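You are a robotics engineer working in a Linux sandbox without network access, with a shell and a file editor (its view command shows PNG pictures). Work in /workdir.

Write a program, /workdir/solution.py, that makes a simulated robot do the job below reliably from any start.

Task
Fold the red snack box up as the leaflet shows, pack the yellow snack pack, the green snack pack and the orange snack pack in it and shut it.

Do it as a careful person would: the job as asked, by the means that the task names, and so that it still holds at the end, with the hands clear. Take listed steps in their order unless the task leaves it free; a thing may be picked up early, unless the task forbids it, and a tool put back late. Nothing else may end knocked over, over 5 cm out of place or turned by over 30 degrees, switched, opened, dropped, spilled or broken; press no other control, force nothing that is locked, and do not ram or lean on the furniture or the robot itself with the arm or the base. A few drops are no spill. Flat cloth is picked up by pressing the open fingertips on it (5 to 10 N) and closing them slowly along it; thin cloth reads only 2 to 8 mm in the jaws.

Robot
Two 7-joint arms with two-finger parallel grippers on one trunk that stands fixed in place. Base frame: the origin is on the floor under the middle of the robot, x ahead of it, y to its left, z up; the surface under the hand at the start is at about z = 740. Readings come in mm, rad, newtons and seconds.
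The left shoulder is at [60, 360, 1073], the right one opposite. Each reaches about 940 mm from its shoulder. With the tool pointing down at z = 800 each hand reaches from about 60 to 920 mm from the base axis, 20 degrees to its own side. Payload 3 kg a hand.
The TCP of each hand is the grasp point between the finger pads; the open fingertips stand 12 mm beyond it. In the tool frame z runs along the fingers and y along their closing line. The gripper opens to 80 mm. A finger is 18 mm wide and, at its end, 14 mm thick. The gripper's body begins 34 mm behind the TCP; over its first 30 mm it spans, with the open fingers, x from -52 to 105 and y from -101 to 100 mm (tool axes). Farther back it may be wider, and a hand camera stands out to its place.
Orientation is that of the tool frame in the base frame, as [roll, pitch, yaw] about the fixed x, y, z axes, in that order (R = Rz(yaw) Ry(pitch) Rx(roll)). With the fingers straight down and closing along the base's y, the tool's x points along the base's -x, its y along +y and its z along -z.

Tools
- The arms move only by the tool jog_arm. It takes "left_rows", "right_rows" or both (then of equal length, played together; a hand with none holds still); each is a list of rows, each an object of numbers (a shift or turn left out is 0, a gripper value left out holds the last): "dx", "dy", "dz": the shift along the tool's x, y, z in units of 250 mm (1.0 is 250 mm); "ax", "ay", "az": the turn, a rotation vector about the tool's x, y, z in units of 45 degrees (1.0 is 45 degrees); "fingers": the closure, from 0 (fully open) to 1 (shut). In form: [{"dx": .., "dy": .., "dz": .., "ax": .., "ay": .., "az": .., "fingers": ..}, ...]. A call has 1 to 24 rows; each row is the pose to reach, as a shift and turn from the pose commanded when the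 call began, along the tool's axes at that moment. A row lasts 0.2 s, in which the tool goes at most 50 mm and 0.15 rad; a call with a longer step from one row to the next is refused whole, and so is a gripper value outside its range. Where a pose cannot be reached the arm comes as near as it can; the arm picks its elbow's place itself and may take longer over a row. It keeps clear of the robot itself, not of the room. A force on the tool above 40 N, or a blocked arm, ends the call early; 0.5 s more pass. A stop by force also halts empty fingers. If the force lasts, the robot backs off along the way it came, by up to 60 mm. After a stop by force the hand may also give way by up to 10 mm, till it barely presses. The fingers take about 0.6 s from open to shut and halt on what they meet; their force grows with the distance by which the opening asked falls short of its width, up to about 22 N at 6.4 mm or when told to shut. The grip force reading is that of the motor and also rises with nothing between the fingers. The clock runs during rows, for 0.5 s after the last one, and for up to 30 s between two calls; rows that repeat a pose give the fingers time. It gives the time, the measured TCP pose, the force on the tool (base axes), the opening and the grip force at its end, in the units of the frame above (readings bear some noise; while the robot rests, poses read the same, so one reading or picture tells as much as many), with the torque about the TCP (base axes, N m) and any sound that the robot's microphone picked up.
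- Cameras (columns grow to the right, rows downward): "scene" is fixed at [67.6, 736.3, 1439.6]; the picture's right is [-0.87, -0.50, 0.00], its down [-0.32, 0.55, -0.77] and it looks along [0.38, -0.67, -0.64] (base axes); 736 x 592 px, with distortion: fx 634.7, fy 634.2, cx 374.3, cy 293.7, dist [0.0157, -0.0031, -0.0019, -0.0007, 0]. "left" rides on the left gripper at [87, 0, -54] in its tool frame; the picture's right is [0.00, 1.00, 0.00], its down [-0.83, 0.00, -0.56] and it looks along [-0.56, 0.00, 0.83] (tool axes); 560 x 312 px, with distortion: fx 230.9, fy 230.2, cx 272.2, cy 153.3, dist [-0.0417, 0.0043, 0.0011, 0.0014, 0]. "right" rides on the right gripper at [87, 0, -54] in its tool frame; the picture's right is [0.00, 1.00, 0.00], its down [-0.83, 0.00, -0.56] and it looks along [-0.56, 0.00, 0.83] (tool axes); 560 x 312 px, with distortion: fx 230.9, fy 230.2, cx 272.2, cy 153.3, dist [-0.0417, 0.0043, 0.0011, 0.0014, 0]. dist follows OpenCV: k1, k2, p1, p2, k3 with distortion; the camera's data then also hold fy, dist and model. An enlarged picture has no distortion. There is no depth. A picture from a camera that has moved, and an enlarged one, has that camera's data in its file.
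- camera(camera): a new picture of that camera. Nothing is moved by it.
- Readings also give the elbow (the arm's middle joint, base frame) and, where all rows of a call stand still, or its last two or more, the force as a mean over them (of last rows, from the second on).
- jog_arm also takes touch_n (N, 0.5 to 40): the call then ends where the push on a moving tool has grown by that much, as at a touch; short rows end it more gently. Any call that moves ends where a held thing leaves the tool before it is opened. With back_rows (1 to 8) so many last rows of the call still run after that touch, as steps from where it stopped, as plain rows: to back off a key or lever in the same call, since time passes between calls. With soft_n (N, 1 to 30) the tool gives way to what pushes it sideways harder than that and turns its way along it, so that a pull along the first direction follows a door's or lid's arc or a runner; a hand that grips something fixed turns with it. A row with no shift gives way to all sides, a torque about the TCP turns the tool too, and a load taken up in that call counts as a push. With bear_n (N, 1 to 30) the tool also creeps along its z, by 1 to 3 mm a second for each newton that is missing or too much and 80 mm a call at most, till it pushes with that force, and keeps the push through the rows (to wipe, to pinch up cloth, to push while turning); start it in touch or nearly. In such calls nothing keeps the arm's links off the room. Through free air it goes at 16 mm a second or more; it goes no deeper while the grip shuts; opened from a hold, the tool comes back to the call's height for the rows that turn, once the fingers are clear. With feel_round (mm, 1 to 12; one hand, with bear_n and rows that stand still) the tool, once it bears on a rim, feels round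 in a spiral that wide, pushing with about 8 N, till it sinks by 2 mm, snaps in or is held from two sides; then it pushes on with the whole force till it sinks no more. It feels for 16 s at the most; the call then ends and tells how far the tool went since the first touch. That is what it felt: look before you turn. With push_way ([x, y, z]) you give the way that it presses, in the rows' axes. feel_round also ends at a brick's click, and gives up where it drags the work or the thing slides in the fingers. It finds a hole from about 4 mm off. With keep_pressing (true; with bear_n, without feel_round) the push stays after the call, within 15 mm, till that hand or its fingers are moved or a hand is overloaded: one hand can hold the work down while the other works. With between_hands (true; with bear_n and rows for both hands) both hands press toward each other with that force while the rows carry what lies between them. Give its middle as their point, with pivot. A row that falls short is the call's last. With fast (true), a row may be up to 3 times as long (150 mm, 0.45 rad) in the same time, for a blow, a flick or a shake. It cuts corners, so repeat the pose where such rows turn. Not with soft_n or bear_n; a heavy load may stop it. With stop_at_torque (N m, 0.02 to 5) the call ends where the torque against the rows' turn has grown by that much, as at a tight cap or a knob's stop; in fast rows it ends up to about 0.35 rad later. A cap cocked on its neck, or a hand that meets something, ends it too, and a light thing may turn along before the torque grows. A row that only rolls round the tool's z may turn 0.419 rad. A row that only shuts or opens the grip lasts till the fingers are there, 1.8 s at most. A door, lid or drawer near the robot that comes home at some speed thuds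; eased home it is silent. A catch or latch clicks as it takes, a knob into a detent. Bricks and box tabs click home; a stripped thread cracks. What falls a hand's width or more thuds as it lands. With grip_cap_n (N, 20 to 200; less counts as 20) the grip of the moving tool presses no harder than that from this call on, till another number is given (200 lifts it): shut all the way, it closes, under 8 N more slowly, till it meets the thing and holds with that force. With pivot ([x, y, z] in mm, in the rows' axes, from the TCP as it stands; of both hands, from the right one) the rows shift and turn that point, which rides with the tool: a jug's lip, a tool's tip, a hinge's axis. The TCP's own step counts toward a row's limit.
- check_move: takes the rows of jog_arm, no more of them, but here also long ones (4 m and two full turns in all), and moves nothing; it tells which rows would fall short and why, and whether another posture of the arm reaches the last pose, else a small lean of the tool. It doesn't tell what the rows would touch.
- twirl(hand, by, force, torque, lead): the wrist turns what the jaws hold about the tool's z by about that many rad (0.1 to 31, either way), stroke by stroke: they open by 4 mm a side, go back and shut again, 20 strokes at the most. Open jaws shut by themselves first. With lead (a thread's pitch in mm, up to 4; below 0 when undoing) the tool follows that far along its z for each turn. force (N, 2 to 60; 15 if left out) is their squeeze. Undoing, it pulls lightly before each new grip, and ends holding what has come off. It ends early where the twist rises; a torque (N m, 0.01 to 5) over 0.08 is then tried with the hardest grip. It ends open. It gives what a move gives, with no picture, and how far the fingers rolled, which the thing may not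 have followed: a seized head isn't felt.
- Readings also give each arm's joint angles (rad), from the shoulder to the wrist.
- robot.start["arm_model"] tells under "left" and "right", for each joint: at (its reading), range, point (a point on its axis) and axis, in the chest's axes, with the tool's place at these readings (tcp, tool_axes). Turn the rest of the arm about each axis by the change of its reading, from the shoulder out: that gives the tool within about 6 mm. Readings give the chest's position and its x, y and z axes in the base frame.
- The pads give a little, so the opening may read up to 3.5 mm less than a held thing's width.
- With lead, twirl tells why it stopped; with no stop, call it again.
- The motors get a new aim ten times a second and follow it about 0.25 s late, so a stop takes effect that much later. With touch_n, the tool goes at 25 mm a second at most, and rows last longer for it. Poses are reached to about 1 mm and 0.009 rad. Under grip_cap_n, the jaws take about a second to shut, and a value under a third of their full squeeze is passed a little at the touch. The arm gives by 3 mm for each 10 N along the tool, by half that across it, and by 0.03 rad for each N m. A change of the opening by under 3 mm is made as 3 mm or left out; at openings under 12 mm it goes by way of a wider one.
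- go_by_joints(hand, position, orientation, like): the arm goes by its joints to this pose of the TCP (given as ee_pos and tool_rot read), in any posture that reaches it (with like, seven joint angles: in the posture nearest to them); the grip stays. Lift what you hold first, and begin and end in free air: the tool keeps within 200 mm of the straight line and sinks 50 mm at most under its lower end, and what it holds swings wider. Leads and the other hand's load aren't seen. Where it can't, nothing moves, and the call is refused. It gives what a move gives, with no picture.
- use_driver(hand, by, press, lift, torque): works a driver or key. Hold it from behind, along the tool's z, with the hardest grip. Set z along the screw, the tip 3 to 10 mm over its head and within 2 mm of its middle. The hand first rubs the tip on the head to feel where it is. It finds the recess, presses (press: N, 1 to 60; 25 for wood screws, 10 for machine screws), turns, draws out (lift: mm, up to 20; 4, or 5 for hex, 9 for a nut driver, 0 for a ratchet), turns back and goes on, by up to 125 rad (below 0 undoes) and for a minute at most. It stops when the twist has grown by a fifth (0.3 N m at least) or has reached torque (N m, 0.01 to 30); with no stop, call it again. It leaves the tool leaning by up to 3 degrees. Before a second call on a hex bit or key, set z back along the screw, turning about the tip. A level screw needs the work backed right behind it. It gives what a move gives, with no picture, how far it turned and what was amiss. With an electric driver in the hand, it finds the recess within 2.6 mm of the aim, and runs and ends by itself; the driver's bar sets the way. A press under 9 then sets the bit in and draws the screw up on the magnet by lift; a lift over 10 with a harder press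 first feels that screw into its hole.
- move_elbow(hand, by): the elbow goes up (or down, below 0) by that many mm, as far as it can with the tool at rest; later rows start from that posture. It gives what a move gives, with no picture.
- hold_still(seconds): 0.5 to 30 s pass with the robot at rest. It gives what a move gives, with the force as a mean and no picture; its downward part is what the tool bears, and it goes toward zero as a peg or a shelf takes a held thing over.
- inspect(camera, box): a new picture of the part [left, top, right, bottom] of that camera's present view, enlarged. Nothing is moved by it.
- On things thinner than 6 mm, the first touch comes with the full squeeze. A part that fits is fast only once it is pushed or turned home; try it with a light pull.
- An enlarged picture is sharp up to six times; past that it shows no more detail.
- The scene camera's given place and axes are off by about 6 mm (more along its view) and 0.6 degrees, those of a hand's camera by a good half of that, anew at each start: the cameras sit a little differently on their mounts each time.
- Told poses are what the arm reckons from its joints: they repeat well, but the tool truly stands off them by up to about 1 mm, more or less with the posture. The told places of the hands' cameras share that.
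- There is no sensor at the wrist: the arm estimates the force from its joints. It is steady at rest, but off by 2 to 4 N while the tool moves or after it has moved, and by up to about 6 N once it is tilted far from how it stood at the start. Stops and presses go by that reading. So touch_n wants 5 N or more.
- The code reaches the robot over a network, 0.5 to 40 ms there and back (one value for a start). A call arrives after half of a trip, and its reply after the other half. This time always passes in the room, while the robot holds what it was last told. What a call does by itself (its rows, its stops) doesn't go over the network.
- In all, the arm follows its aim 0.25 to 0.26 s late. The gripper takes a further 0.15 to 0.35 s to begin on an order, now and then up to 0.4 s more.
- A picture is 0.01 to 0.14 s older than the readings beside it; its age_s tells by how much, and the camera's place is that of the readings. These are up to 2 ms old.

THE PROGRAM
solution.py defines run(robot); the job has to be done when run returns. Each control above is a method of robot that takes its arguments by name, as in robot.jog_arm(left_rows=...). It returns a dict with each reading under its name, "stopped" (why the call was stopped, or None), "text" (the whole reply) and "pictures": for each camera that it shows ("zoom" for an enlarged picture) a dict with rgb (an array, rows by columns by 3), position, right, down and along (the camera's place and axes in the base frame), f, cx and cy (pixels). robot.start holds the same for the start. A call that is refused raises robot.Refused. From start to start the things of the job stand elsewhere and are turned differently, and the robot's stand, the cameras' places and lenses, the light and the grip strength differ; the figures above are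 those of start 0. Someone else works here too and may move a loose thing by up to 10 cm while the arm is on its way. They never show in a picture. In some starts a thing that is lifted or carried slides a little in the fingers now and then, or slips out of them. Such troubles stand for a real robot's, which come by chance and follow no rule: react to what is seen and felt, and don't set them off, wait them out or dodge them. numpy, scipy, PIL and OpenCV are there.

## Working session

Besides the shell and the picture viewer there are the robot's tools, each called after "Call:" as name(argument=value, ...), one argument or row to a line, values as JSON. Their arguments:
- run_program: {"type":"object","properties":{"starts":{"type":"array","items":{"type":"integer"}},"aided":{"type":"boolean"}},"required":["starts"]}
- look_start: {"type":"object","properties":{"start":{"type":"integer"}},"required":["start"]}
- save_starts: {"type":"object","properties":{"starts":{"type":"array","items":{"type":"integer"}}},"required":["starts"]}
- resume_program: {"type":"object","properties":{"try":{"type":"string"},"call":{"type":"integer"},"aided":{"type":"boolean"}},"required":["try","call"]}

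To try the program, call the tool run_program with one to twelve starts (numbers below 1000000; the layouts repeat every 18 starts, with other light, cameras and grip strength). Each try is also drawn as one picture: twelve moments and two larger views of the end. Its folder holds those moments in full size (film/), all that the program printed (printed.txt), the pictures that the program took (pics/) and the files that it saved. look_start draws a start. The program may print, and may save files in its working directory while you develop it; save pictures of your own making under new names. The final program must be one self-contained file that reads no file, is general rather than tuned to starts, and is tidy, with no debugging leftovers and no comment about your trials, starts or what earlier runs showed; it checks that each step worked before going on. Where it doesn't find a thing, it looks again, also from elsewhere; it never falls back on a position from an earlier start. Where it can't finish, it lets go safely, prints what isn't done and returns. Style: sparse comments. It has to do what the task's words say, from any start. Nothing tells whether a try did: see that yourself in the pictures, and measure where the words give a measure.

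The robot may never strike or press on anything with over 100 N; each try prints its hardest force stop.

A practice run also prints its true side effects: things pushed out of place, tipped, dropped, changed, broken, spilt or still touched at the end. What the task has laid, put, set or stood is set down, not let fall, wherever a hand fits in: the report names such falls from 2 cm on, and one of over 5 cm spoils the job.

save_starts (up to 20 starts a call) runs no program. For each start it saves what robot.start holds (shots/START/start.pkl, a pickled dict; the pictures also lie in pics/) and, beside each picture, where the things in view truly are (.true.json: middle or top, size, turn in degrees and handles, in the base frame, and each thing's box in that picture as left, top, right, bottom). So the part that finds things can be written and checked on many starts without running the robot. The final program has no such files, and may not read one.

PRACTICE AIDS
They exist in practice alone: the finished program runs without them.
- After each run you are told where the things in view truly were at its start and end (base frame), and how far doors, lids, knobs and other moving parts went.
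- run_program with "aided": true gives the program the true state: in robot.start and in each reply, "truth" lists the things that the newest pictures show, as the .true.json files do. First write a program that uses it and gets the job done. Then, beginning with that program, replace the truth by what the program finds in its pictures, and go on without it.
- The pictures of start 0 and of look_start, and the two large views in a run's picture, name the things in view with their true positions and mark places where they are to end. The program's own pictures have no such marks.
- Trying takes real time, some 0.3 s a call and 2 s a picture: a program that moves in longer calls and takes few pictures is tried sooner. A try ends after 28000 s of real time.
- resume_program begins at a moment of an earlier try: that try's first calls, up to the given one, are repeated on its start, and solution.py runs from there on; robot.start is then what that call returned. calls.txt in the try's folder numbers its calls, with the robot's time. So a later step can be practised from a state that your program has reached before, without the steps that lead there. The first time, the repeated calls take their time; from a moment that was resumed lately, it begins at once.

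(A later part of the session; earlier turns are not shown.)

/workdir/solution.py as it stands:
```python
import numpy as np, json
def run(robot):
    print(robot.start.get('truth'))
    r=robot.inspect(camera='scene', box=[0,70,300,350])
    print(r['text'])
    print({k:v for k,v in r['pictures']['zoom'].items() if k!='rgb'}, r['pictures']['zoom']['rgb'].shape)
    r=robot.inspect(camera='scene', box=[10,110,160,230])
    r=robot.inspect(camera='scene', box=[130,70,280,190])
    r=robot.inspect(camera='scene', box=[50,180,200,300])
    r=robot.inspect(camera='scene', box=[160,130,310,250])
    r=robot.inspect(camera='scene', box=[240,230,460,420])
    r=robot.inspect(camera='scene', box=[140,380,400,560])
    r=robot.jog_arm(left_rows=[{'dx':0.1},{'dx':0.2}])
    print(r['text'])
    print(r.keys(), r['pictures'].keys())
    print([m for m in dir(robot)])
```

Call:
run_program(
  starts=[4],
  aided=true,
)

```text
start 4: the program ran to its end; ended at 1 s after 8 calls; force stops 0; side effects: none; picture: runs/002_start4/film.png
truly, at the start (base frame, mm): red snack box middle [495.0, 63.0, 753.0], turned 0.0 degrees; yellow snack pack middle [547.0, -252.0, 762.0], turned 86.0 degrees; red snack box inside top [495.0, 65.0, 755.0], turned 0.0 degrees; green snack pack middle [651.0, -264.0, 762.0], turned 78.0 degrees; orange snack pack middle [365.0, -304.0, 762.0], turned 155.0 degrees; red snack box left side middle [384.0, 63.0, 753.0], turned to 0.0 degrees (shut 90.0, open 0.0); order box board middle [495.0, 70.0, 746.0], turned -90.0 degrees; red snack box left back ear middle [384.0, 179.0, 753.0], turned to 0.0 degrees (shut 90.0, open 0.0); red snack box left front ear middle [384.0, -54.0, 753.0], turned to -0.0 degrees (shut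 90.0, open 0.0); red snack box inner wall middle [495.0, -108.0, 753.0], turned to 0.0 degrees (shut 90.0, open 0.0); red snack box back wall middle [495.0, 180.0, 753.0], turned to -0.0 degrees (shut 90.0, open 0.0); red snack box front wall middle [495.0, -53.0, 753.0], turned to -0.0 degrees (shut 90.0, open 0.0); red snack box wall top middle [495.0, -81.0, 753.0], turned to -0.0 degrees (shut 90.0, open 0.0); red snack box right side middle [606.0, 64.0, 753.0], turned to 0.0 degrees (shut 90.0, open 0.0); red snack box left lid wing middle [394.0, 294.0, 753.0], turned to 0.0 degrees (shut 90.0, open 0.0); red snack box right back ear middle [606.0, 179.0, 753.0], turned to 0.0 degrees (shut 90.0, open 0.0)
truly, at the end (base frame, mm): red snack box middle [495.0, 63.0, 753.0], turned 0.0 degrees; yellow snack pack middle [547.0, -252.0, 762.0], turned 86.0 degrees; red snack box inside top [495.0, 65.0, 755.0], turned 0.0 degrees; green snack pack middle [651.0, -264.0, 762.0], turned 78.0 degrees; orange snack pack middle [365.0, -304.0, 762.0], turned 155.0 degrees; red snack box left side middle [384.0, 63.0, 753.0], turned to 0.0 degrees (shut 90.0, open 0.0); red snack box left back ear middle [384.0, 179.0, 753.0], turned to 0.0 degrees (shut 90.0, open 0.0); red snack box left front ear middle [384.0, -54.0, 753.0], turned to -0.0 degrees (shut 90.0, open 0.0); red snack box inner wall middle [495.0, -108.0, 753.0], turned to 0.0 degrees (shut 90.0, open 0.0); order box board middle [495.0, 70.0, 746.0], turned -90.0 degrees; red snack box wall top middle [495.0, -81.0, 753.0], turned to -0.0 degrees (shut 90.0, open 0.0); red snack box back wall middle [495.0, 180.0, 753.0], turned to -0.0 degrees (shut 90.0, open 0.0); red snack box front wall middle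 [495.0, -53.0, 753.0], turned to -0.0 degrees (shut 90.0, open 0.0); red snack box left lid wing middle [394.0, 294.0, 753.0], turned to 0.0 degrees (shut 90.0, open 0.0); red snack box right side middle [606.0, 64.0, 753.0], turned to 0.0 degrees (shut 90.0, open 0.0); red snack box right front ear middle [606.0, -54.0, 753.0], turned to -0.0 degrees (shut 90.0, open 0.0)
truly, parts that move: red snack box left side turns from 90 (shut) to 0 (open) degrees: 0 at the start, 0 to 0 on the way, 0 at the end; red snack box left back ear turns from 90 (shut) to 0 (open) degrees: 0 at the start, 0 to 0 on the way, 0 at the end; red snack box left front ear turns from 90 (shut) to 0 (open) degrees: -0 at the start, -0 to -0 on the way, -0 at the end; red snack box inner wall turns from 90 (shut) to 0 (open) degrees: 0 at the start, 0 to 0 on the way, 0 at the end; red snack box back wall turns from 90 (shut) to 0 (open) degrees: -0 at the start, -0 to -0 on the way, -0 at the end; red snack box front wall turns from 90 (shut) to 0 (open) degrees: -0 at the start, -0 to -0 on the way, -0 at the end; red snack box wall top turns from 90 (shut) to 0 (open) degrees: -0 at the start, -0 to -0 on the way, -0 at the end; red snack box right side turns from 90 (shut) to 0 (open) degrees: 0 at the start, 0 to 0 on the way, 0 at the end
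'pivot': [581.0, 64.0, 753.0], 'now': 0.0, 'shut_open': [90.0, 0.0]}, {'name': 'red snack box left lid wing', 'centre': [394.0, 294.0, 753.0], 'handles': [[380.0, 305.0, 753.0]], 'moves': 'turns', 'axis': [0.0, 1.0, 0.0], 'pivot': [413.0, 291.0, 753.0], 'now': 0.0, 'shut_open': [90.0, 0.0]}, {'name': 'red snack box right back ear', 'centre': [606.0, 179.0, 753.0], 'handles': [[602.0, 200.0, 753.0]], 'moves': 'turns', 'axis': [1.0, 0.0, 0.0], 'pivot': [607.0, 152.0, 753.0], 'now': 0.0, 'shut_open': [90.0, 0.0]}]
2.11 times; it has an f, cx and cy of its own
{'position': array([ 200.7,  723.2, 1452.8]), 'right': array([-0.9421, -0.3354,  0.    ]), 'down': array([-0.2229,  0.6262, -0.7471]), 'along': array([ 0.2505, -0.7038, -0.6647]), 'f': 1274.8, 'cx': 792.3, 'cy': 469.7, 'age_s': 0.13} (589, 736, 3)
t: 1.1
left_ee_pos: [355.6, 64.1, 1069.1]
left_tool_rot: [3.142, 0.002, -3.14]
left_ft_force: [-1.0, -0.1, -1.8]
left_ft_torque: [-0.07, -0.31, -0.09]
left_opening: 79.9
left_grasp_force: 0.1
left_joint angles: [0.592, -0.398, 0.183, 2.485, 0.08, 1.049, 0.723]
left_elbow: [12.0, 373.9, 1395.9]
right_ee_pos: [454.5, -355.8, 987.7]
right_tool_rot: [3.141, 0.0, 3.141]
right_ft_force: [0.6, 0.3, -1.2]
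right_ft_torque: [-0.04, 0.04, 0.0]
right_opening: 79.9
right_grasp_force: 0.0
right_joint angles: [-0.042, -0.347, 0.054, 2.674, 0.026, 0.815, -0.009]
right_elbow: [29.9, -354.1, 1398.0]
left joints allow a turn about the tool's z of: [5.236, -2.094]
chest position: [0.1, -0.2, 1073.0]
chest axes: [[1.0, 0.0, -0.0002], [0.0, 1.0, 0.0001], [0.0002, -0.0001, 1.0]]
dict_keys(['stopped', 'text', 't', 'left_ee_pos', 'left_tool_rot', 'left_ft_force', 'left_ft_torque', 'left_opening', 'left_grasp_force', 'left_joint angles', 'left_elbow', 'right_ee_pos', 'right_tool_rot', 'right_ft_force', 'right_ft_torque', 'right_opening', 'right_grasp_force', 'right_joint angles', 'right_elbow', "left joints allow a turn about the tool's z of", 'chest position', 'chest axes', 'truth', 'pictures']) dict_keys([])
['Refused', '__class__', '__copy__', '__deepcopy__', '__delattr__', '__dict__', '__dir__', '__doc__', '__eq__', '__firstlineno__', '__format__', '__ge__', '__getattr__', '__getattribute__', '__getstate__', '__gt__', '__hash__', '__init__', '__init_subclass__', '__le__', '__lt__', '__module__', '__ne__', '__new__', '__reduce__', '__reduce_ex__', '__repr__', '__setattr__', '__sizeof__', '__static_attributes__', '__str__', '__subclasshook__', '__weakref__', '_answer', '_n', 'start']
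```

```bash
cd /workdir; ls -R runs/002_start4; cat runs/002_start4/calls.txt; python3 -c "
from PIL import Image
import glob
fs=sorted(glob.glob('runs/002_start4/pics/*zoom*.png'))
print(fs)
W=Image.new('RGB',(736*2,592*2))
for i,f in enumerate(fs[1:5]): W.paste(Image.open(f),((i%2)*736,(i//2)*592))
W.save('/tmp/a.png')
W=Image.new('RGB',(736*2,592))
for i,f in enumerate(fs[5:7]): W.paste(Image.open(f),((i%2)*736,(i//2)*592))
W.save('/tmp/b.png')
"
```

```text
runs/002_start4:
calls.txt
film
film.png
pics
printed.txt
solution.py

runs/002_start4/film:
00_0s.png
01_0s.png
02_0s.png
03_0s.png
04_0s.png
05_0s.png
06_1s.png
07_1s.png
08_1s.png
09_1s.png
10_1s.png
11_1s.png

runs/002_start4/pics:
000_left.json
000_left.png
000_right.json
000_right.png
000_scene.json
000_scene.png
001_zoom.json
001_zoom.png
002_zoom.json
002_zoom.png
003_zoom.json
003_zoom.png
004_zoom.json
004_zoom.png
005_zoom.json
005_zoom.png
006_zoom.json
006_zoom.png
007_zoom.json
007_zoom.png
1 0.1 s inspect
2 0.1 s inspect
3 0.1 s inspect
4 0.1 s inspect
5 0.1 s inspect
6 0.2 s inspect
7 0.2 s inspect
8 1.1 s jog_arm
['runs/002_start4/pics/001_zoom.png', 'runs/002_start4/pics/002_zoom.png', 'runs/002_start4/pics/003_zoom.png', 'runs/002_start4/pics/004_zoom.png', 'runs/002_start4/pics/005_zoom.png', 'runs/002_start4/pics/006_zoom.png', 'runs/002_start4/pics/007_zoom.png']
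```

View /tmp/a.png

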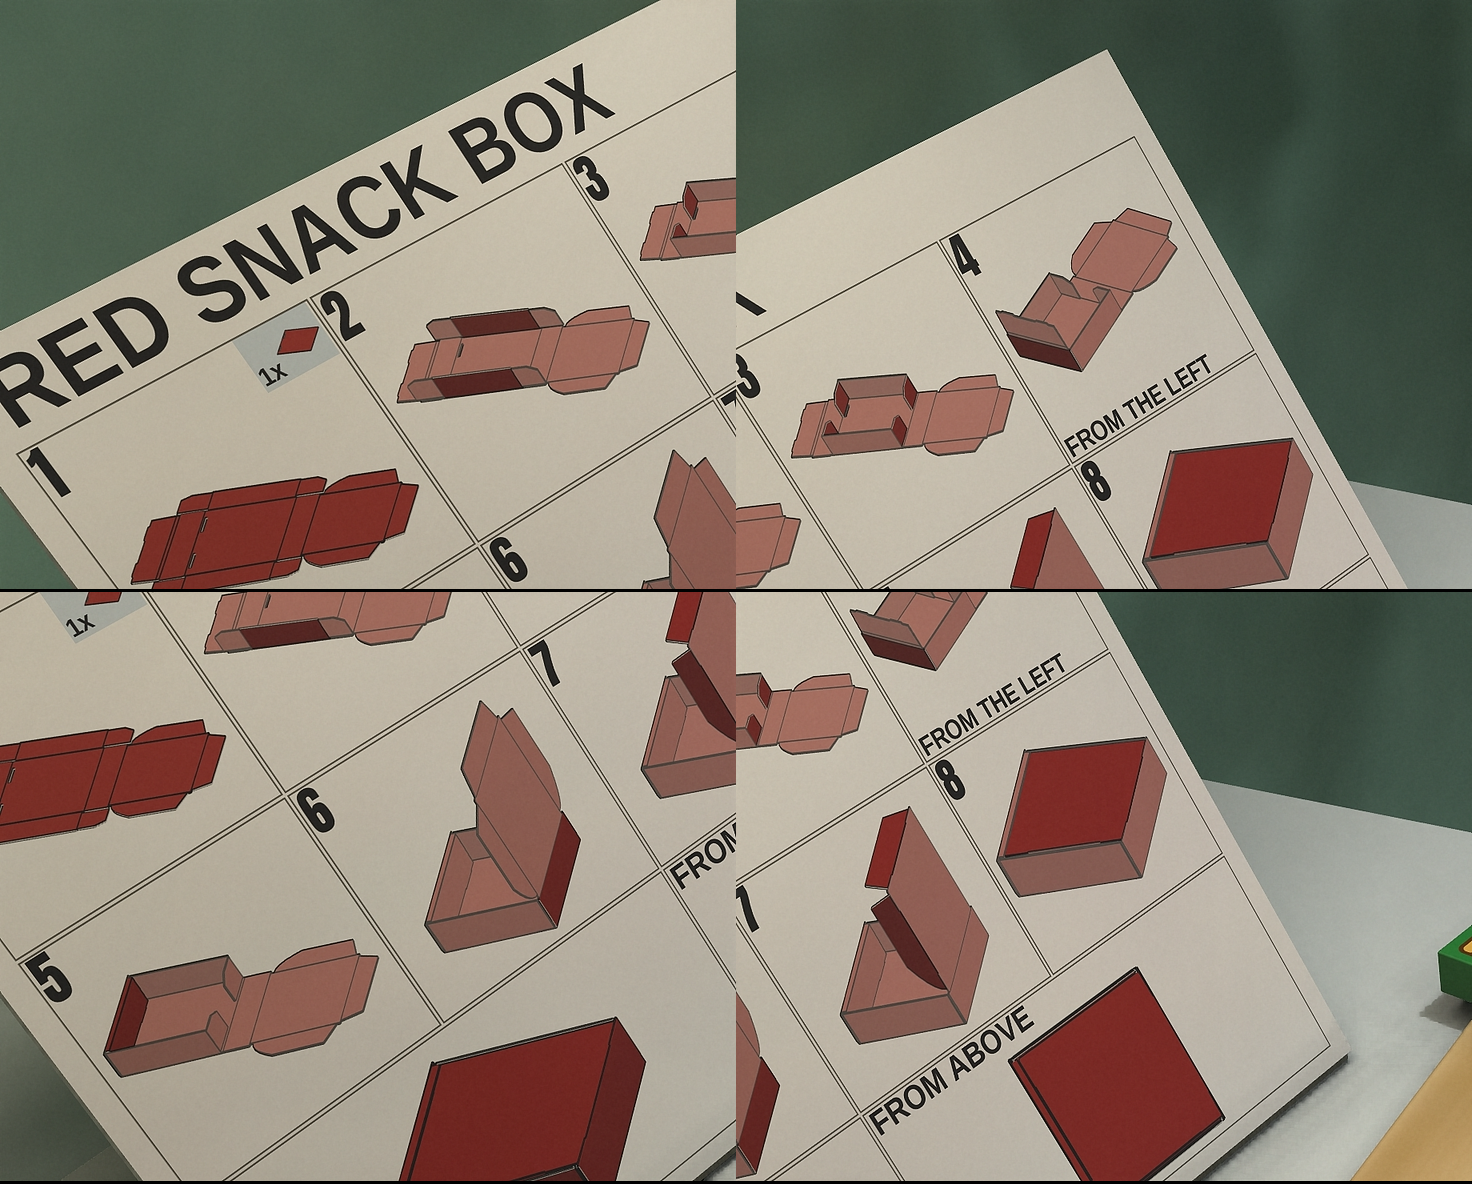

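View /tmp/b.png

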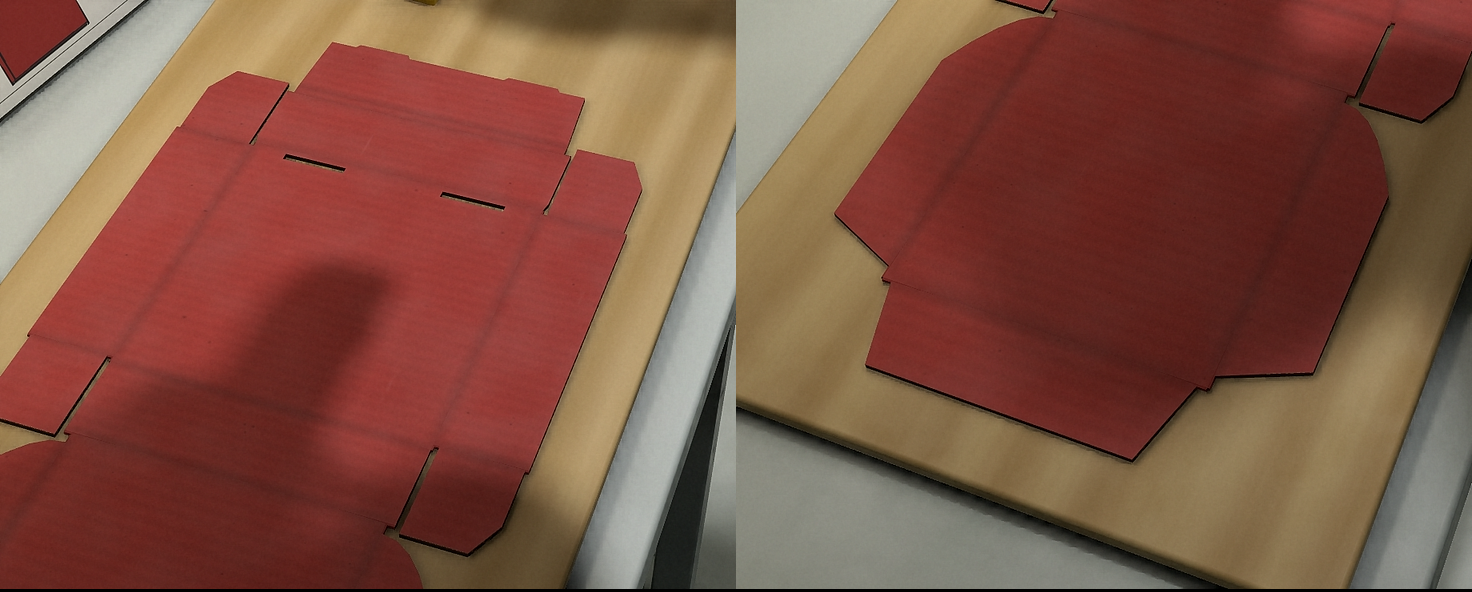

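```bash
cd /workdir; pip list 2>/dev/null | head -40; python3 -c "
import json,pickle
import numpy as np
from collections import defaultdict
A=defaultdict(list)
for s in range(18):
    T={}
    for c in ['scene','left','right']:
        for t in json.load(open(f'shots/{s}/pics/000_{c}.true.json'))['things']:
            T[t['name']]=t
    b=T['red snack box']; c=np.array(b['centre']); y=np.radians(b['yaw'])
    if b['yaw']!=0: continue
    for n,t in T.items():
        if 'moves' in t:
            A[n].append(np.r_[np.array(t['centre'])-c,np.array(t['pivot'])-c,t['axis'],np.array(t.get('handles',[c])[0])-c])
np.set_printoptions(precision=1,suppress=True,linewidth=200)
for n in sorted(A): print(n[14:].ljust(18),len(A[n]),np.mean(A[n],0))
"
```

```text
back wall          14 [  0.1 116.6   0.    0.1  91.8   0.    1.   -0.    0.    0.    0.    0. ]
front wall         11 [  -0.1 -116.2    0.     0.   -91.3    0.    -1.     0.     0.     0.     0.     0. ]
inner wall         6 [   0.2 -171.2    0.     0.2 -147.     0.    -1.     0.     0.     0.2 -187.2    0. ]
left back ear      11 [-110.9  115.9    0.  -111.8   88.5    0.     1.    -0.     0.  -101.   136.9    0. ]
left front ear     1 [-111. -117.    0. -112.  -88.    0.   -1.    0.    0. -101. -140.    0.]
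left lid wing      7 [-100.9  230.7    0.   -81.9  227.7    0.     0.     1.     0.  -114.9  241.9    0. ]
left side          10 [-111.     0.1    0.   -86.5    0.     0.     0.     1.     0.     0.     0.     0. ]
lid                12 [  0.1 227.5   0.    0.1 140.8   0.    1.   -0.    0.    0.    0.    0. ]
lid flap           4 [ -0.2 333.8   0.   -0.2 313.8   0.    1.    0.    0.   -0.2 346.8   0. ]
right back ear     14 [111.1 115.8   0.  112.   88.4   0.    1.   -0.    0.  107.  136.8   0. ]
right front ear    11 [ 110.9 -117.4    0.   111.7  -88.3    0.    -1.     0.     0.   106.7 -140.3    0. ]
right lid wing     13 [101.2 230.7   0.   82.1 227.6   0.   -0.   -1.    0.  115.1 241.7   0. ]
right side         14 [111.1   0.1   0.   86.4   0.1   0.   -0.   -1.    0.    0.    0.    0. ]
wall top           6 [   0.2 -144.     0.     0.2 -140.     0.    -1.     0.     0.     0.     0.     0. ]
```

```bash
mkdir -p /workdir/dev && cd /workdir/dev && cat > lib.py <<'EOF'
import numpy as np
import cv2
from scipy.spatial.transform import Rotation as Rot

np.set_printoptions(precision=1, suppress=True, linewidth=200)
X, Y, Z = np.eye(3)
DOWN = np.diag([-1.0, 1.0, -1.0])


def vec(*a):
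    return np.array(a, float)


def turn(axis, deg):
    axis = np.asarray(axis, float)
    return Rot.from_rotvec(axis / np.linalg.norm(axis) * np.radians(deg)).as_matrix()


class Bot:
    def __init__(self, robot):
        self.robot = robot
        self.now = robot.start
        self.cmd = {h: self.pose(h) for h in ("left", "right")}
        self.gap = {h: self.now[h + "_opening"] for h in ("left", "right")}

    def pose(self, h):
        return (np.array(self.now[h + "_ee_pos"], float),
                Rot.from_euler("xyz", self.now[h + "_tool_rot"]).as_matrix())

    def force(self, h):
        return np.array(self.now[h + "_ft_force"], float)

    def sync(self, h):
        self.cmd[h] = self.pose(h)

    def rows(self, h, poses):
        p0, R0 = self.cmd[h]
        out = []
        for p, R, g in poses:
            d = R0.T @ (p - p0) / 250
            a = Rot.from_matrix(R0.T @ R).as_rotvec() / (np.pi / 4)
            row = dict(zip(("dx", "dy", "dz", "ax", "ay", "az"), map(float, (*d, *a))))
            if g is not None:
                row["fingers"] = float(np.clip(1 - g / 80, 0, 1))
            out.append(row)
        return out

    def play(self, paths, **opts):
        n = max(len(v) for v in paths.values())
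        paths = {h: v + [v[-1]] * (n - len(v)) for h, v in paths.items()}
        for i in range(0, n, 24):
            part = {h: v[i:i + 24] for h, v in paths.items()}
            self.now = self.robot.jog_arm(**{h + "_rows": self.rows(h, v) for h, v in part.items()}, **opts)
            for h, v in part.items():
                self.cmd[h] = v[-1][:2]
            if self.now["stopped"]:
                for h in paths:
                    self.sync(h)
                return self.now["stopped"]
        return None

    def path(self, h, way, step=40.0, spin=0.13, start=None):
        p0, R0 = start or self.cmd[h]
        out = []
        for w in way:
            p = p0 if w[0] is None else np.asarray(w[0], float)
            R = R0 if len(w) < 2 or w[1] is None else w[1]
            g = w[2] if len(w) > 2 else None
            a = Rot.from_matrix(R0.T @ R).as_rotvec()
            n = int(max(1, np.ceil(np.linalg.norm(p - p0) / step), np.ceil(np.linalg.norm(a) / spin)))
            for k in range(1, n + 1):
                out.append((p0 + (p - p0) * k / n, R0 @ Rot.from_rotvec(a * k / n).as_matrix(), g))
            p0, R0 = p, R
        return out

    def go(self, step=40.0, spin=0.13, left=None, right=None, **opts):
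        ways = {h: w for h, w in (("left", left), ("right", right)) if w}
        return self.play({h: self.path(h, w, step, spin) for h, w in ways.items()}, **opts)

    def move(self, h, way, step=40.0, spin=0.13, **opts):
        return self.play({h: self.path(h, way, step, spin)}, **opts)

    def show(self, tag=""):
        s = tag + " t=%.1f" % self.now["t"]
        for h in ("left", "right"):
            p, R = self.pose(h)
            s += " | %s p%s e%s F%s g%.1f" % (h[0], p, p - self.cmd[h][0], self.force(h), self.now[h + "_opening"])
        print(s, self.now["stopped"] or "")

    def truth(self):
        T = getattr(self, "T", {})
        for t in self.now.get("truth") or []:
            T[t["name"].replace("red snack ", "").replace("box ", "")] = t
        self.T = T
        return T

    def angles(self, tag=""):
        T = {t["name"].replace("red snack ", "").replace("box ", ""): t for t in self.now.get("truth") or []}
        self.truth()
        b = T.get("box", {})
        print(tag, "box", b.get("centre"), b.get("yaw"), b.get("tilt"), {n: t["now"] for n, t in T.items() if "now" in t})

    def snap(self, cam="scene", at=None, size=200):
        if at is None:
            self.now = self.robot.camera(camera=cam)
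            return self.now["pictures"][cam]
        c = self.scene
        d = np.asarray(at, float) - c["position"]
        z = d @ c["along"]
        u, v = c["cx"] + c["f"] * (d @ c["right"]) / z, c["cy"] + c["f"] * (d @ c["down"]) / z
        r = c["f"] * size / z
        box = [max(0, u - r), max(0, v - 0.8 * r), min(736, u + r), min(592, v + 0.8 * r)]
        self.now = self.robot.inspect(camera="scene", box=[int(x) for x in box])
        return self.now["pictures"]["zoom"]
EOF
cat > build.sh <<'EOF'
#!/bin/bash
cd /workdir/dev; cat "$@" > ../solution.py; python3 -m py_compile ../solution.py
EOF
chmod +x build.sh
cat > mont.py <<'EOF'
import sys,glob
from PIL import Image, ImageDraw
# mont.py run first last cols width [glob]
run=sorted(glob.glob('/workdir/runs/%s*'%sys.argv[1]))[-1]
a,b=int(sys.argv[2]),int(sys.argv[3]); cols=int(sys.argv[4]); w=int(sys.argv[5])
pat=sys.argv[6] if len(sys.argv)>6 else '*'
fs=[f for f in sorted(glob.glob(run+'/pics/*_%s.png'%pat)) if a<=int(f.split('/')[-1].split('_')[0])<=b]
ims=[Image.open(f) for f in fs]
ims=[i.resize((w,int(i.size[1]*w/i.size[0])),Image.LANCZOS) for i in ims]
rows=[ims[i:i+cols] for i in range(0,len(ims),cols)]
H=sum(max(i.size[1] for i in r) for r in rows)
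W=Image.new('RGB',(w*min(cols,len(ims)),H)); y=0;k=0
for r in rows:
    for j,i in enumerate(r):
        W.paste(i,(j*w,y)); ImageDraw.Draw(W).text((j*w+3,y+3),fs[k].split('/')[-1],fill=(255,255,0)); k+=1
    y+=max(i.size[1] for i in r)
W.save('/tmp/m.png'); print(run,len(fs),W.size)
EOF
cat > e1.py <<'EOF'

def run(robot):
    b = Bot(robot); b.scene = robot.start["pictures"]["scene"]
    c = np.array(b.truth()["box"]["centre"])
    # camera straight down
    R = turn(Y, 34) @ DOWN
    print(R @ vec(-0.56, 0, 0.83))
    b.go(left=[(vec(c[0]+50, c[1]+220, 1000), R)], right=[(vec(c[0], c[1]-330, 1000), DOWN)]); b.show()
    b.snap("left")
    b.now = robot.inspect(camera="left", box=[140, 0, 420, 312])
    b.go(left=[(vec(c[0]+50, c[1]+120, 920), R)]); b.show()
    b.now = robot.inspect(camera="left", box=[70, 0, 490, 312])
    b.go(left=[(vec(c[0]+50, c[1]-70, 920), R)]); b.show()
    b.now = robot.inspect(camera="left", box=[70, 0, 490, 312])
    b.go(left=[(vec(c[0]+50, c[1]+280, 920), R)]); b.show()
    b.now = robot.inspect(camera="left", box=[70, 0, 490, 312])
    # look at the right hand with the left camera
    b.go(left=[(vec(450, 150, 1000), turn(Z,-90) @ turn(Y, -56) @ DOWN)], right=[(vec(450, -100, 1040), turn(Z,90) @ DOWN, 30)]); b.show()
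    print(b.now["text"])
    b.snap("left")
    b.now = robot.inspect(camera="left", box=[190, 70, 360, 210])
    b.go(right=[(vec(450, -100, 1040), DOWN, 30)]); b.show()
    b.now = robot.inspect(camera="left", box=[190, 70, 360, 210])
    b.snap("left")
    b.snap("scene")
EOF
./build.sh lib.py e1.py
```

```text
(no output)
```

Call:
run_program(
  starts=[4],
  aided=true,
)

```text
start 4: the program ran to its end; ended at 14 s after 16 calls; force stops 0; side effects: none; picture: runs/003_start4/film.png
truly, at the start (base frame, mm): red snack box middle [495.0, 63.0, 753.0], turned 0.0 degrees; yellow snack pack middle [547.0, -252.0, 762.0], turned 86.0 degrees; red snack box inside top [495.0, 65.0, 755.0], turned 0.0 degrees; green snack pack middle [651.0, -264.0, 762.0], turned 78.0 degrees; orange snack pack middle [365.0, -304.0, 762.0], turned 155.0 degrees; red snack box left side middle [384.0, 63.0, 753.0], turned to 0.0 degrees (shut 90.0, open 0.0); order box board middle [495.0, 70.0, 746.0], turned -90.0 degrees; red snack box left back ear middle [384.0, 179.0, 753.0], turned to 0.0 degrees (shut 90.0, open 0.0); red snack box left front ear middle [384.0, -54.0, 753.0], turned to -0.0 degrees (shut 90.0, open 0.0); red snack box inner wall middle [495.0, -108.0, 753.0], turned to 0.0 degrees (shut 90.0, open 0.0); red snack box back wall middle [495.0, 180.0, 753.0], turned to -0.0 degrees (shut 90.0, open 0.0); red snack box front wall middle [495.0, -53.0, 753.0], turned to -0.0 degrees (shut 90.0, open 0.0); red snack box wall top middle [495.0, -81.0, 753.0], turned to -0.0 degrees (shut 90.0, open 0.0); red snack box right side middle [606.0, 64.0, 753.0], turned to 0.0 degrees (shut 90.0, open 0.0); red snack box left lid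 wing middle [394.0, 294.0, 753.0], turned to 0.0 degrees (shut 90.0, open 0.0); red snack box right back ear middle [606.0, 179.0, 753.0], turned to 0.0 degrees (shut 90.0, open 0.0)
truly, at the end (base frame, mm): red snack box middle [495.0, 63.0, 753.0], turned 0.0 degrees; yellow snack pack middle [547.0, -252.0, 762.0], turned 86.0 degrees; red snack box inside top [495.0, 65.0, 755.0], turned 0.0 degrees; green snack pack middle [651.0, -264.0, 762.0], turned 78.0 degrees; orange snack pack middle [365.0, -304.0, 762.0], turned 155.0 degrees; red snack box back wall middle [495.0, 180.0, 753.0], turned to -0.0 degrees (shut 90.0, open 0.0); red snack box left back ear middle [384.0, 179.0, 753.0], turned to 0.0 degrees (shut 90.0, open 0.0); order box board middle [495.0, 70.0, 746.0], turned -90.0 degrees; red snack box left side middle [384.0, 63.0, 753.0], turned to 0.0 degrees (shut 90.0, open 0.0); red snack box lid middle [495.0, 291.0, 753.0], turned to 0.0 degrees (shut 90.0, open 0.0); red snack box inner wall middle [495.0, -108.0, 753.0], turned to 0.0 degrees (shut 90.0, open 0.0); red snack box wall top middle [495.0, -81.0, 753.0], turned to -0.0 degrees (shut 90.0, open 0.0); red snack box left lid wing middle [394.0, 294.0, 753.0], turned to 0.0 degrees (shut 90.0, open 0.0); red snack box front wall middle [495.0, -53.0, 753.0], turned to -0.0 degrees (shut 90.0, open 0.0); red snack box right back ear middle [606.0, 179.0, 753.0], turned to 0.0 degrees (shut 90.0, open 0.0); red snack box left front ear middle [384.0, -54.0, 753.0], turned to -0.0 degrees (shut 90.0, open 0.0)
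truly, parts that move: red snack box left side turns from 90 (shut) to 0 (open) degrees: 0 at the start, 0 to 0 on the way, 0 at the end; red snack box left back ear turns from 90 (shut) to 0 (open) degrees: 0 at the start, 0 to 0 on the way, 0 at the end; red snack box left front ear turns from 90 (shut) to 0 (open) degrees: -0 at the start, -0 to -0 on the way, -0 at the end; red snack box inner wall turns from 90 (shut) to 0 (open) degrees: 0 at the start, 0 to 0 on the way, 0 at the end; red snack box back wall turns from 90 (shut) to 0 (open) degrees: -0 at the start, -0 to -0 on the way, -0 at the end; red snack box front wall turns from 90 (shut) to 0 (open) degrees: -0 at the start, -0 to -0 on the way, -0 at the end; red snack box wall top turns from 90 (shut) to 0 (open) degrees: -0 at the start, -0 to -0 on the way, -0 at the end; red snack box right side turns from 90 (shut) to 0 (open) degrees: 0 at the start, 0 to 0 on the way, 0 at the end
[ 0.  0. -1.]
 t=2.1 | l p[ 545.3  282.9 1000.1] e[ 0.3 -0.1  0.1] F[ 0.4 -1.  -1.6] g79.9 | r p[ 494.3 -266.6  999.8] e[-0.7  0.4 -0.2] F[-0.9 -0.4 -0.9] g79.9 
 t=3.4 | l p[544.8 182.5 920.4] e[-0.2 -0.5  0.4] F[-1.4 -1.3  0.4] g79.9 | r p[ 494.4 -266.8  999.7] e[-0.6  0.2 -0.3] F[-0.9  0.2  0.7] g79.9 
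 t=5.0 | l p[544.8  -7.4 919.7] e[-0.2 -0.4 -0.3] F[ 1.   0.  -0.9] g79.9 | r p[ 494.5 -266.7  999.7] e[-0.5  0.3 -0.3] F[-0.4  0.5 -0.6] g79.9 
 t=7.3 | l p[545.3 342.6 920.3] e[ 0.3 -0.4  0.3] F[-0.7 -0.9 -2. ] g79.9 | r p[ 494.5 -267.1  999.7] e[-0.5 -0.1 -0.3] F[-0.9  0.  -1. ] g79.9 
 t=11.2 | l p[ 449.7  149.7 1000.5] e[-0.3 -0.3  0.5] F[-1.6  1.3 -1.2] g79.9 | r p[ 449.1 -100.3 1039.6] e[-0.9 -0.3 -0.4] F[-0.2 -0.2  0.5] g30.0 
t: 11.2
left_ee_pos: [449.7, 149.7, 1000.5]
left_tool_rot: [3.138, 0.981, 1.567]
left_ft_force: [-1.6, 1.3, -1.2]
left_ft_torque: [-0.21, -0.18, 0.2]
left_opening: 79.9
left_grasp_force: 0.1
left_joint angles: [0.398, -0.208, -0.178, 2.634, 1.272, 0.972, -2.274]
left_elbow: [78.9, 368.0, 1398.9]
right_ee_pos: [449.1, -100.3, 1039.6]
right_tool_rot: [-3.141, 0.0, -1.569]
right_ft_force: [-0.2, -0.2, 0.5]
right_ft_torque: [0.1, -0.17, -0.1]
right_opening: 30.0
right_grasp_force: 0.0
right_joint angles: [0.36, -0.206, 0.222, 2.381, 0.054, 0.962, -1.026]
right_elbow: [67.0, -337.9, 1398.8]
left joints allow a turn about the tool's z of: [1.396, -4.363]
right joints allow a turn about the tool's z of: [3.142, -2.618]
chest position: [-0.3, 0.0, 1073.0]
chest axes: [[1.0, 0.0, 0.0002], [0.0, 1.0, -0.0001], [-0.0002, 0.0001, 1.0]]
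 t=14.4 | l p[ 450.   150.  1000.3] e[0.  0.  0.3] F[-1.5  0.8 -2. ] g79.9 | r p[ 449.3 -100.6 1039.2] e[-0.7 -0.6 -0.8] F[-0.4  0.9 -0.3] g30.0
```

```bash
cd /workdir; python3 dev/mont.py 003 2 100 3 500
```

```text
/workdir/runs/003_start4 10 (1500, 1236)
```

View /tmp/m.png

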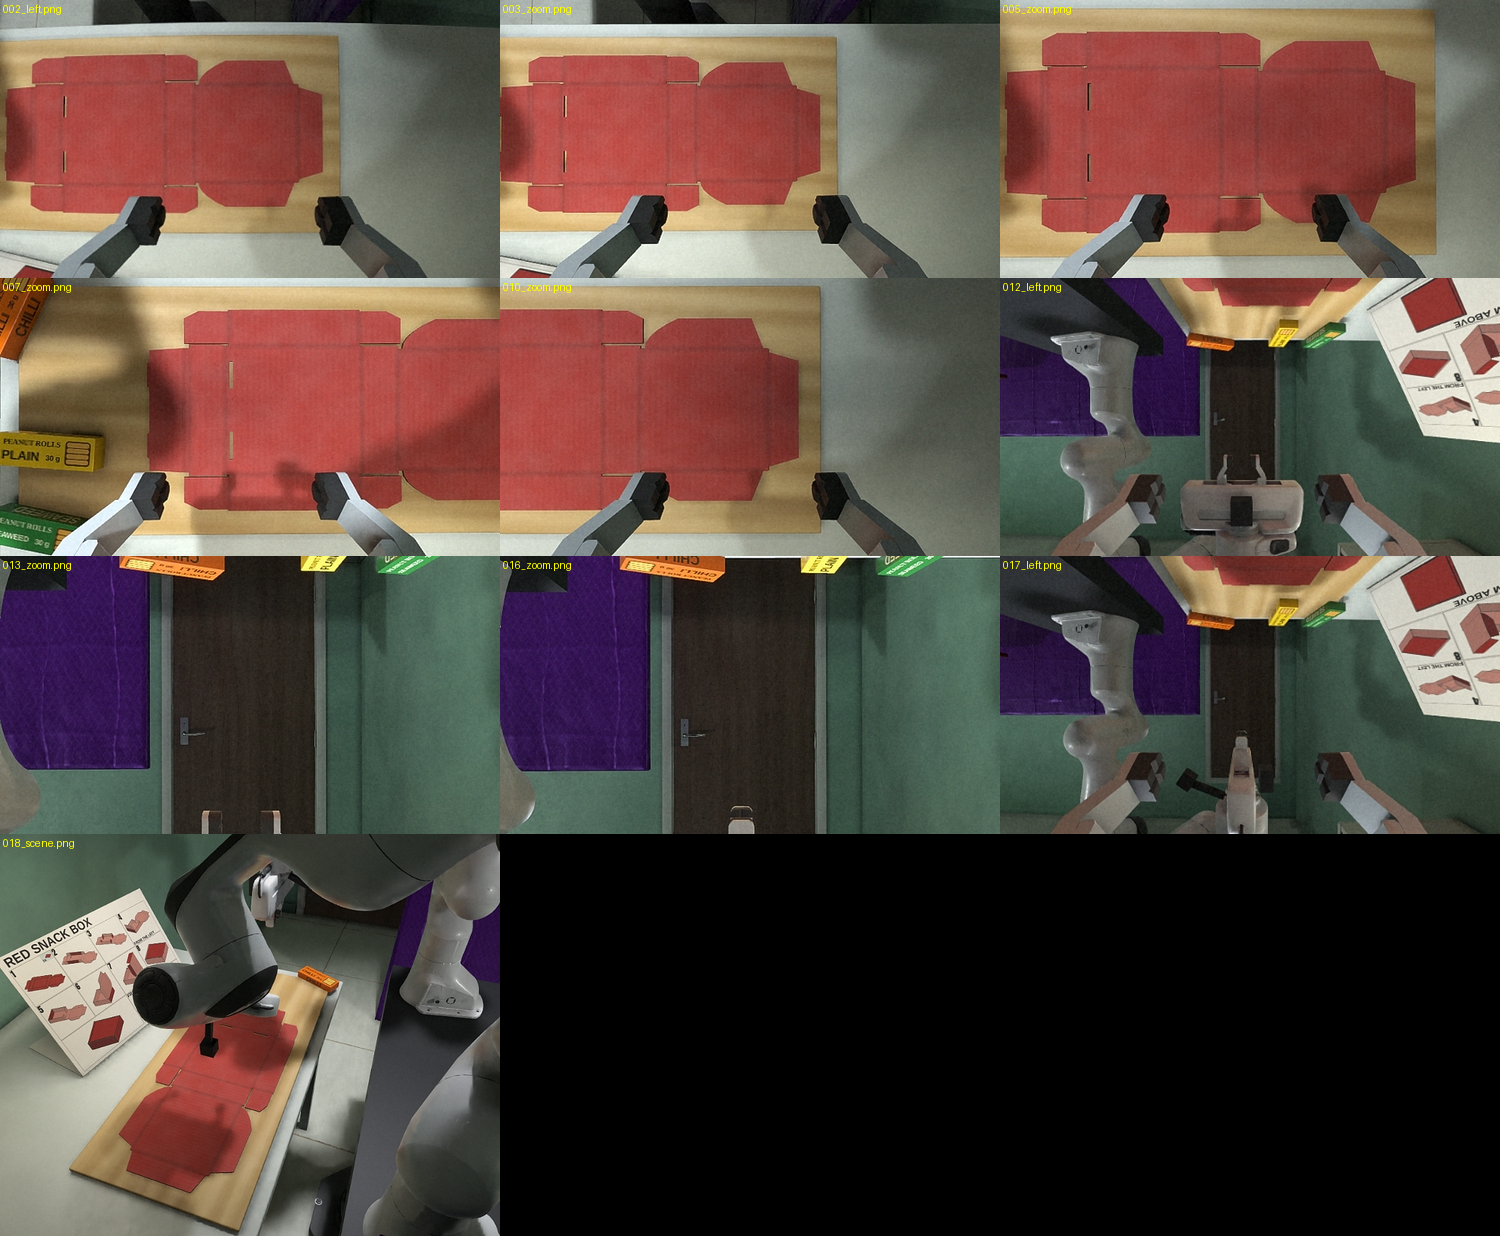

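```bash
cd /workdir/dev; cat > util.py <<'EOF'
import json,glob,numpy as np,cv2
from PIL import Image
def load(f):
    d=json.load(open(f[:-4]+'.json')); d={k:(np.array(v) if isinstance(v,list) else v) for k,v in d.items()}
    d['rgb']=np.array(Image.open(f).convert('RGB')); return d
def project(c,P):
    d=np.asarray(P,float)-c['position']; z=d@c['along']; x=d@c['right']/z; y=d@c['down']/z
    if c.get('dist') is not None:
        k1,k2,p1,p2,k3=c['dist']; r2=x*x+y*y; k=1+r2*(k1+r2*(k2+r2*k3))
        x,y=x*k+2*p1*x*y+p2*(r2+2*x*x), y*k+p1*(r2+2*y*y)+2*p2*x*y
    return np.stack([c['cx']+c['f']*x,c['cy']+c.get('fy',c['f'])*y],-1)
def plane(c,o,a,b,ar,br,s):
    A,B=np.meshgrid(np.arange(ar[0],ar[1],s),np.arange(br[0],br[1],s))
    P=np.asarray(o)+A[...,None]*np.asarray(a)+B[...,None]*np.asarray(b)
    uv=project(c,P).astype(np.float32)
    return cv2.remap(c['rgb'],uv[...,0],uv[...,1],cv2.INTER_CUBIC)
def grid(im,ar,br,s,step=10):
    im=im.copy(); ov=im.copy()
    for a in range(int(np.ceil(ar[0]/step))*step,int(ar[1]),step):
        x=int(round((a-ar[0])/s)); cv2.line(ov,(x,0),(x,im.shape[0]),(0,255,255) if a%(5*step)==0 else (255,255,255),1)
    for a in range(int(np.ceil(br[0]/step))*step,int(br[1]),step):
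        x=int(round((a-br[0])/s)); cv2.line(ov,(0,x),(im.shape[1],x),(0,255,255) if a%(5*step)==0 else (255,255,255),1)
    im=cv2.addWeighted(im,0.72,ov,0.28,0)
    for a in range(int(np.ceil(ar[0]/step/5))*step*5,int(ar[1]),step*5): cv2.putText(im,str(a),(int((a-ar[0])/s)+2,12),0,0.45,(0,255,255),1)
    for a in range(int(np.ceil(br[0]/step/5))*step*5,int(br[1]),step*5): cv2.putText(im,str(a),(2,int((a-br[0])/s)-2),0,0.45,(0,255,255),1)
    return im
EOF
cat > e1.py <<'EOF'

def run(robot):
    b = Bot(robot); b.scene = robot.start["pictures"]["scene"]
    c = np.array(b.truth()["box"]["centre"])
    R = turn(Y, 34) @ DOWN
    b.go(left=[(vec(c[0]+40, c[1], 960), R)], right=[(vec(c[0], c[1]-380, 1100), DOWN)])
    for dy, box in ((-110, [130, 20, 400, 200]), (110, [130, 20, 400, 200]), (260, [130, 20, 400, 200])):
        b.go(left=[(vec(c[0]+40, c[1]+dy, 960), R)])
        b.now = robot.inspect(camera="left", box=box)
    b.go(left=[(vec(450, 150, 1000), turn(Z,-90) @ turn(Y, -56) @ DOWN)], right=[(vec(450, -100, 1000), turn(Z,90) @ DOWN, 30)]); b.show()
    b.now = robot.inspect(camera="left", box=[200, 130, 350, 290])
    b.now = robot.inspect(camera="left", box=[240, 150, 310, 210])
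    b.go(right=[(vec(450, -100, 1000), DOWN, 0)]); b.show()
    b.now = robot.inspect(camera="left", box=[160, 130, 380, 310])
    b.now = robot.inspect(camera="left", box=[240, 150, 310, 210])
    b.now = robot.inspect(camera="left", box=[120, 200, 220, 280])
EOF
./build.sh lib.py e1.py
```

```text
(no output)
```

Call:
run_program(
  starts=[4],
  aided=true,
)

```text
start 4: the program ran to its end; ended at 13 s after 14 calls; force stops 0; side effects: none; picture: runs/004_start4/film.png
truly, at the start (base frame, mm): red snack box middle [495.0, 63.0, 753.0], turned 0.0 degrees; yellow snack pack middle [547.0, -252.0, 762.0], turned 86.0 degrees; red snack box inside top [495.0, 65.0, 755.0], turned 0.0 degrees; green snack pack middle [651.0, -264.0, 762.0], turned 78.0 degrees; orange snack pack middle [365.0, -304.0, 762.0], turned 155.0 degrees; red snack box left side middle [384.0, 63.0, 753.0], turned to 0.0 degrees (shut 90.0, open 0.0); order box board middle [495.0, 70.0, 746.0], turned -90.0 degrees; red snack box left back ear middle [384.0, 179.0, 753.0], turned to 0.0 degrees (shut 90.0, open 0.0); red snack box left front ear middle [384.0, -54.0, 753.0], turned to -0.0 degrees (shut 90.0, open 0.0); red snack box inner wall middle [495.0, -108.0, 753.0], turned to 0.0 degrees (shut 90.0, open 0.0); red snack box back wall middle [495.0, 180.0, 753.0], turned to -0.0 degrees (shut 90.0, open 0.0); red snack box front wall middle [495.0, -53.0, 753.0], turned to -0.0 degrees (shut 90.0, open 0.0); red snack box wall top middle [495.0, -81.0, 753.0], turned to -0.0 degrees (shut 90.0, open 0.0); red snack box right side middle [606.0, 64.0, 753.0], turned to 0.0 degrees (shut 90.0, open 0.0); red snack box left lid wing middle [394.0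, 294.0, 753.0], turned to 0.0 degrees (shut 90.0, open 0.0); red snack box right back ear middle [606.0, 179.0, 753.0], turned to 0.0 degrees (shut 90.0, open 0.0)
truly, at the end (base frame, mm): red snack box middle [495.0, 63.0, 753.0], turned 0.0 degrees; yellow snack pack middle [547.0, -252.0, 762.0], turned 86.0 degrees; red snack box inside top [495.0, 65.0, 755.0], turned 0.0 degrees; green snack pack middle [651.0, -264.0, 762.0], turned 78.0 degrees; orange snack pack middle [365.0, -304.0, 762.0], turned 155.0 degrees; red snack box inner wall middle [495.0, -108.0, 753.0], turned to 0.0 degrees (shut 90.0, open 0.0); red snack box wall top middle [495.0, -81.0, 753.0], turned to -0.0 degrees (shut 90.0, open 0.0); red snack box back wall middle [495.0, 180.0, 753.0], turned to -0.0 degrees (shut 90.0, open 0.0); red snack box front wall middle [495.0, -53.0, 753.0], turned to -0.0 degrees (shut 90.0, open 0.0); red snack box left back ear middle [384.0, 179.0, 753.0], turned to 0.0 degrees (shut 90.0, open 0.0); red snack box left front ear middle [384.0, -54.0, 753.0], turned to -0.0 degrees (shut 90.0, open 0.0); order box board middle [495.0, 70.0, 746.0], turned -90.0 degrees; red snack box left side middle [384.0, 63.0, 753.0], turned to 0.0 degrees (shut 90.0, open 0.0); red snack box lid middle [495.0, 291.0, 753.0], turned to 0.0 degrees (shut 90.0, open 0.0); red snack box left lid wing middle [394.0, 294.0, 753.0], turned to 0.0 degrees (shut 90.0, open 0.0); red snack box right back ear middle [606.0, 179.0, 753.0], turned to 0.0 degrees (shut 90.0, open 0.0)
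truly, parts that move: red snack box left side turns from 90 (shut) to 0 (open) degrees: 0 at the start, 0 to 0 on the way, 0 at the end; red snack box left back ear turns from 90 (shut) to 0 (open) degrees: 0 at the start, 0 to 0 on the way, 0 at the end; red snack box left front ear turns from 90 (shut) to 0 (open) degrees: -0 at the start, -0 to -0 on the way, -0 at the end; red snack box inner wall turns from 90 (shut) to 0 (open) degrees: 0 at the start, 0 to 0 on the way, 0 at the end; red snack box back wall turns from 90 (shut) to 0 (open) degrees: -0 at the start, -0 to -0 on the way, -0 at the end; red snack box front wall turns from 90 (shut) to 0 (open) degrees: -0 at the start, -0 to -0 on the way, -0 at the end; red snack box wall top turns from 90 (shut) to 0 (open) degrees: -0 at the start, -0 to -0 on the way, -0 at the end; red snack box right side turns from 90 (shut) to 0 (open) degrees: 0 at the start, 0 to 0 on the way, 0 at the end
 t=9.7 | l p[ 449.5  149.8 1000.2] e[-0.5 -0.2  0.2] F[-1.3  0.1 -1.4] g79.9 | r p[449.6 -99.9 999.7] e[-0.4  0.1 -0.3] F[-1.9 -1.2 -0.4] g30.0 
 t=12.9 | l p[ 449.9  149.8 1000.3] e[-0.1 -0.2  0.3] F[-1.2 -0.6 -1.2] g79.9 | r p[ 449.9 -100.3  999.6] e[-0.1 -0.3 -0.4] F[ 0.9  1.1 -0.4] g0.0
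```

```bash
cd /workdir/dev; python3 -c "
from util import *
fs=sorted(glob.glob('../runs/004_start4/pics/*zoom.png')); print(fs)
c=[load(f) for f in fs]
s=0.4
parts=[plane(c[i],[495,63.3,755],[0,1,0],[1,0,0],r,(-150,150),s) for i,r in enumerate([(-210,0),(0,190),(190,370)])]
im=grid(np.hstack(parts),(-210,370),(-150,150),s)
Image.fromarray(im).save('/tmp/a.png')
# hand: frame of right tool
A=grid(plane(c[3],[449.6,-99.9,999.7],[1,0,0],[0,0,-1],(-110,110),(-130,20),0.3),(-110,110),(-130,20),0.3)
B=grid(plane(c[5],[449.9,-100.3,999.6],[-1,0,0],[0,0,-1],(-70,150),(-130,20),0.3),(-70,150),(-130,20),0.3)
C=grid(plane(c[4],[449.6,-99.9+9,999.7],[1,0,0],[0,0,-1],(-44,44),(-45,20),0.12),(-44,44),(-45,20),0.12,5)
D=grid(plane(c[6],[449.9,-100.3+10,999.6],[-1,0,0],[0,0,-1],(-44,44),(-45,20),0.12),(-44,44),(-45,20),0.12,5)
im=np.vstack([np.hstack([A,B]),np.hstack([C,D])[:,:A.shape[1]*2]])
Image.fromarray((255*(im/255)**0.6).astype('uint8')).save('/tmp/b.png')
"
```

```text
['../runs/004_start4/pics/003_zoom.png', '../runs/004_start4/pics/005_zoom.png', '../runs/004_start4/pics/008_zoom.png', '../runs/004_start4/pics/010_zoom.png', '../runs/004_start4/pics/011_zoom.png', '../runs/004_start4/pics/014_zoom.png', '../runs/004_start4/pics/015_zoom.png', '../runs/004_start4/pics/016_zoom.png']
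```

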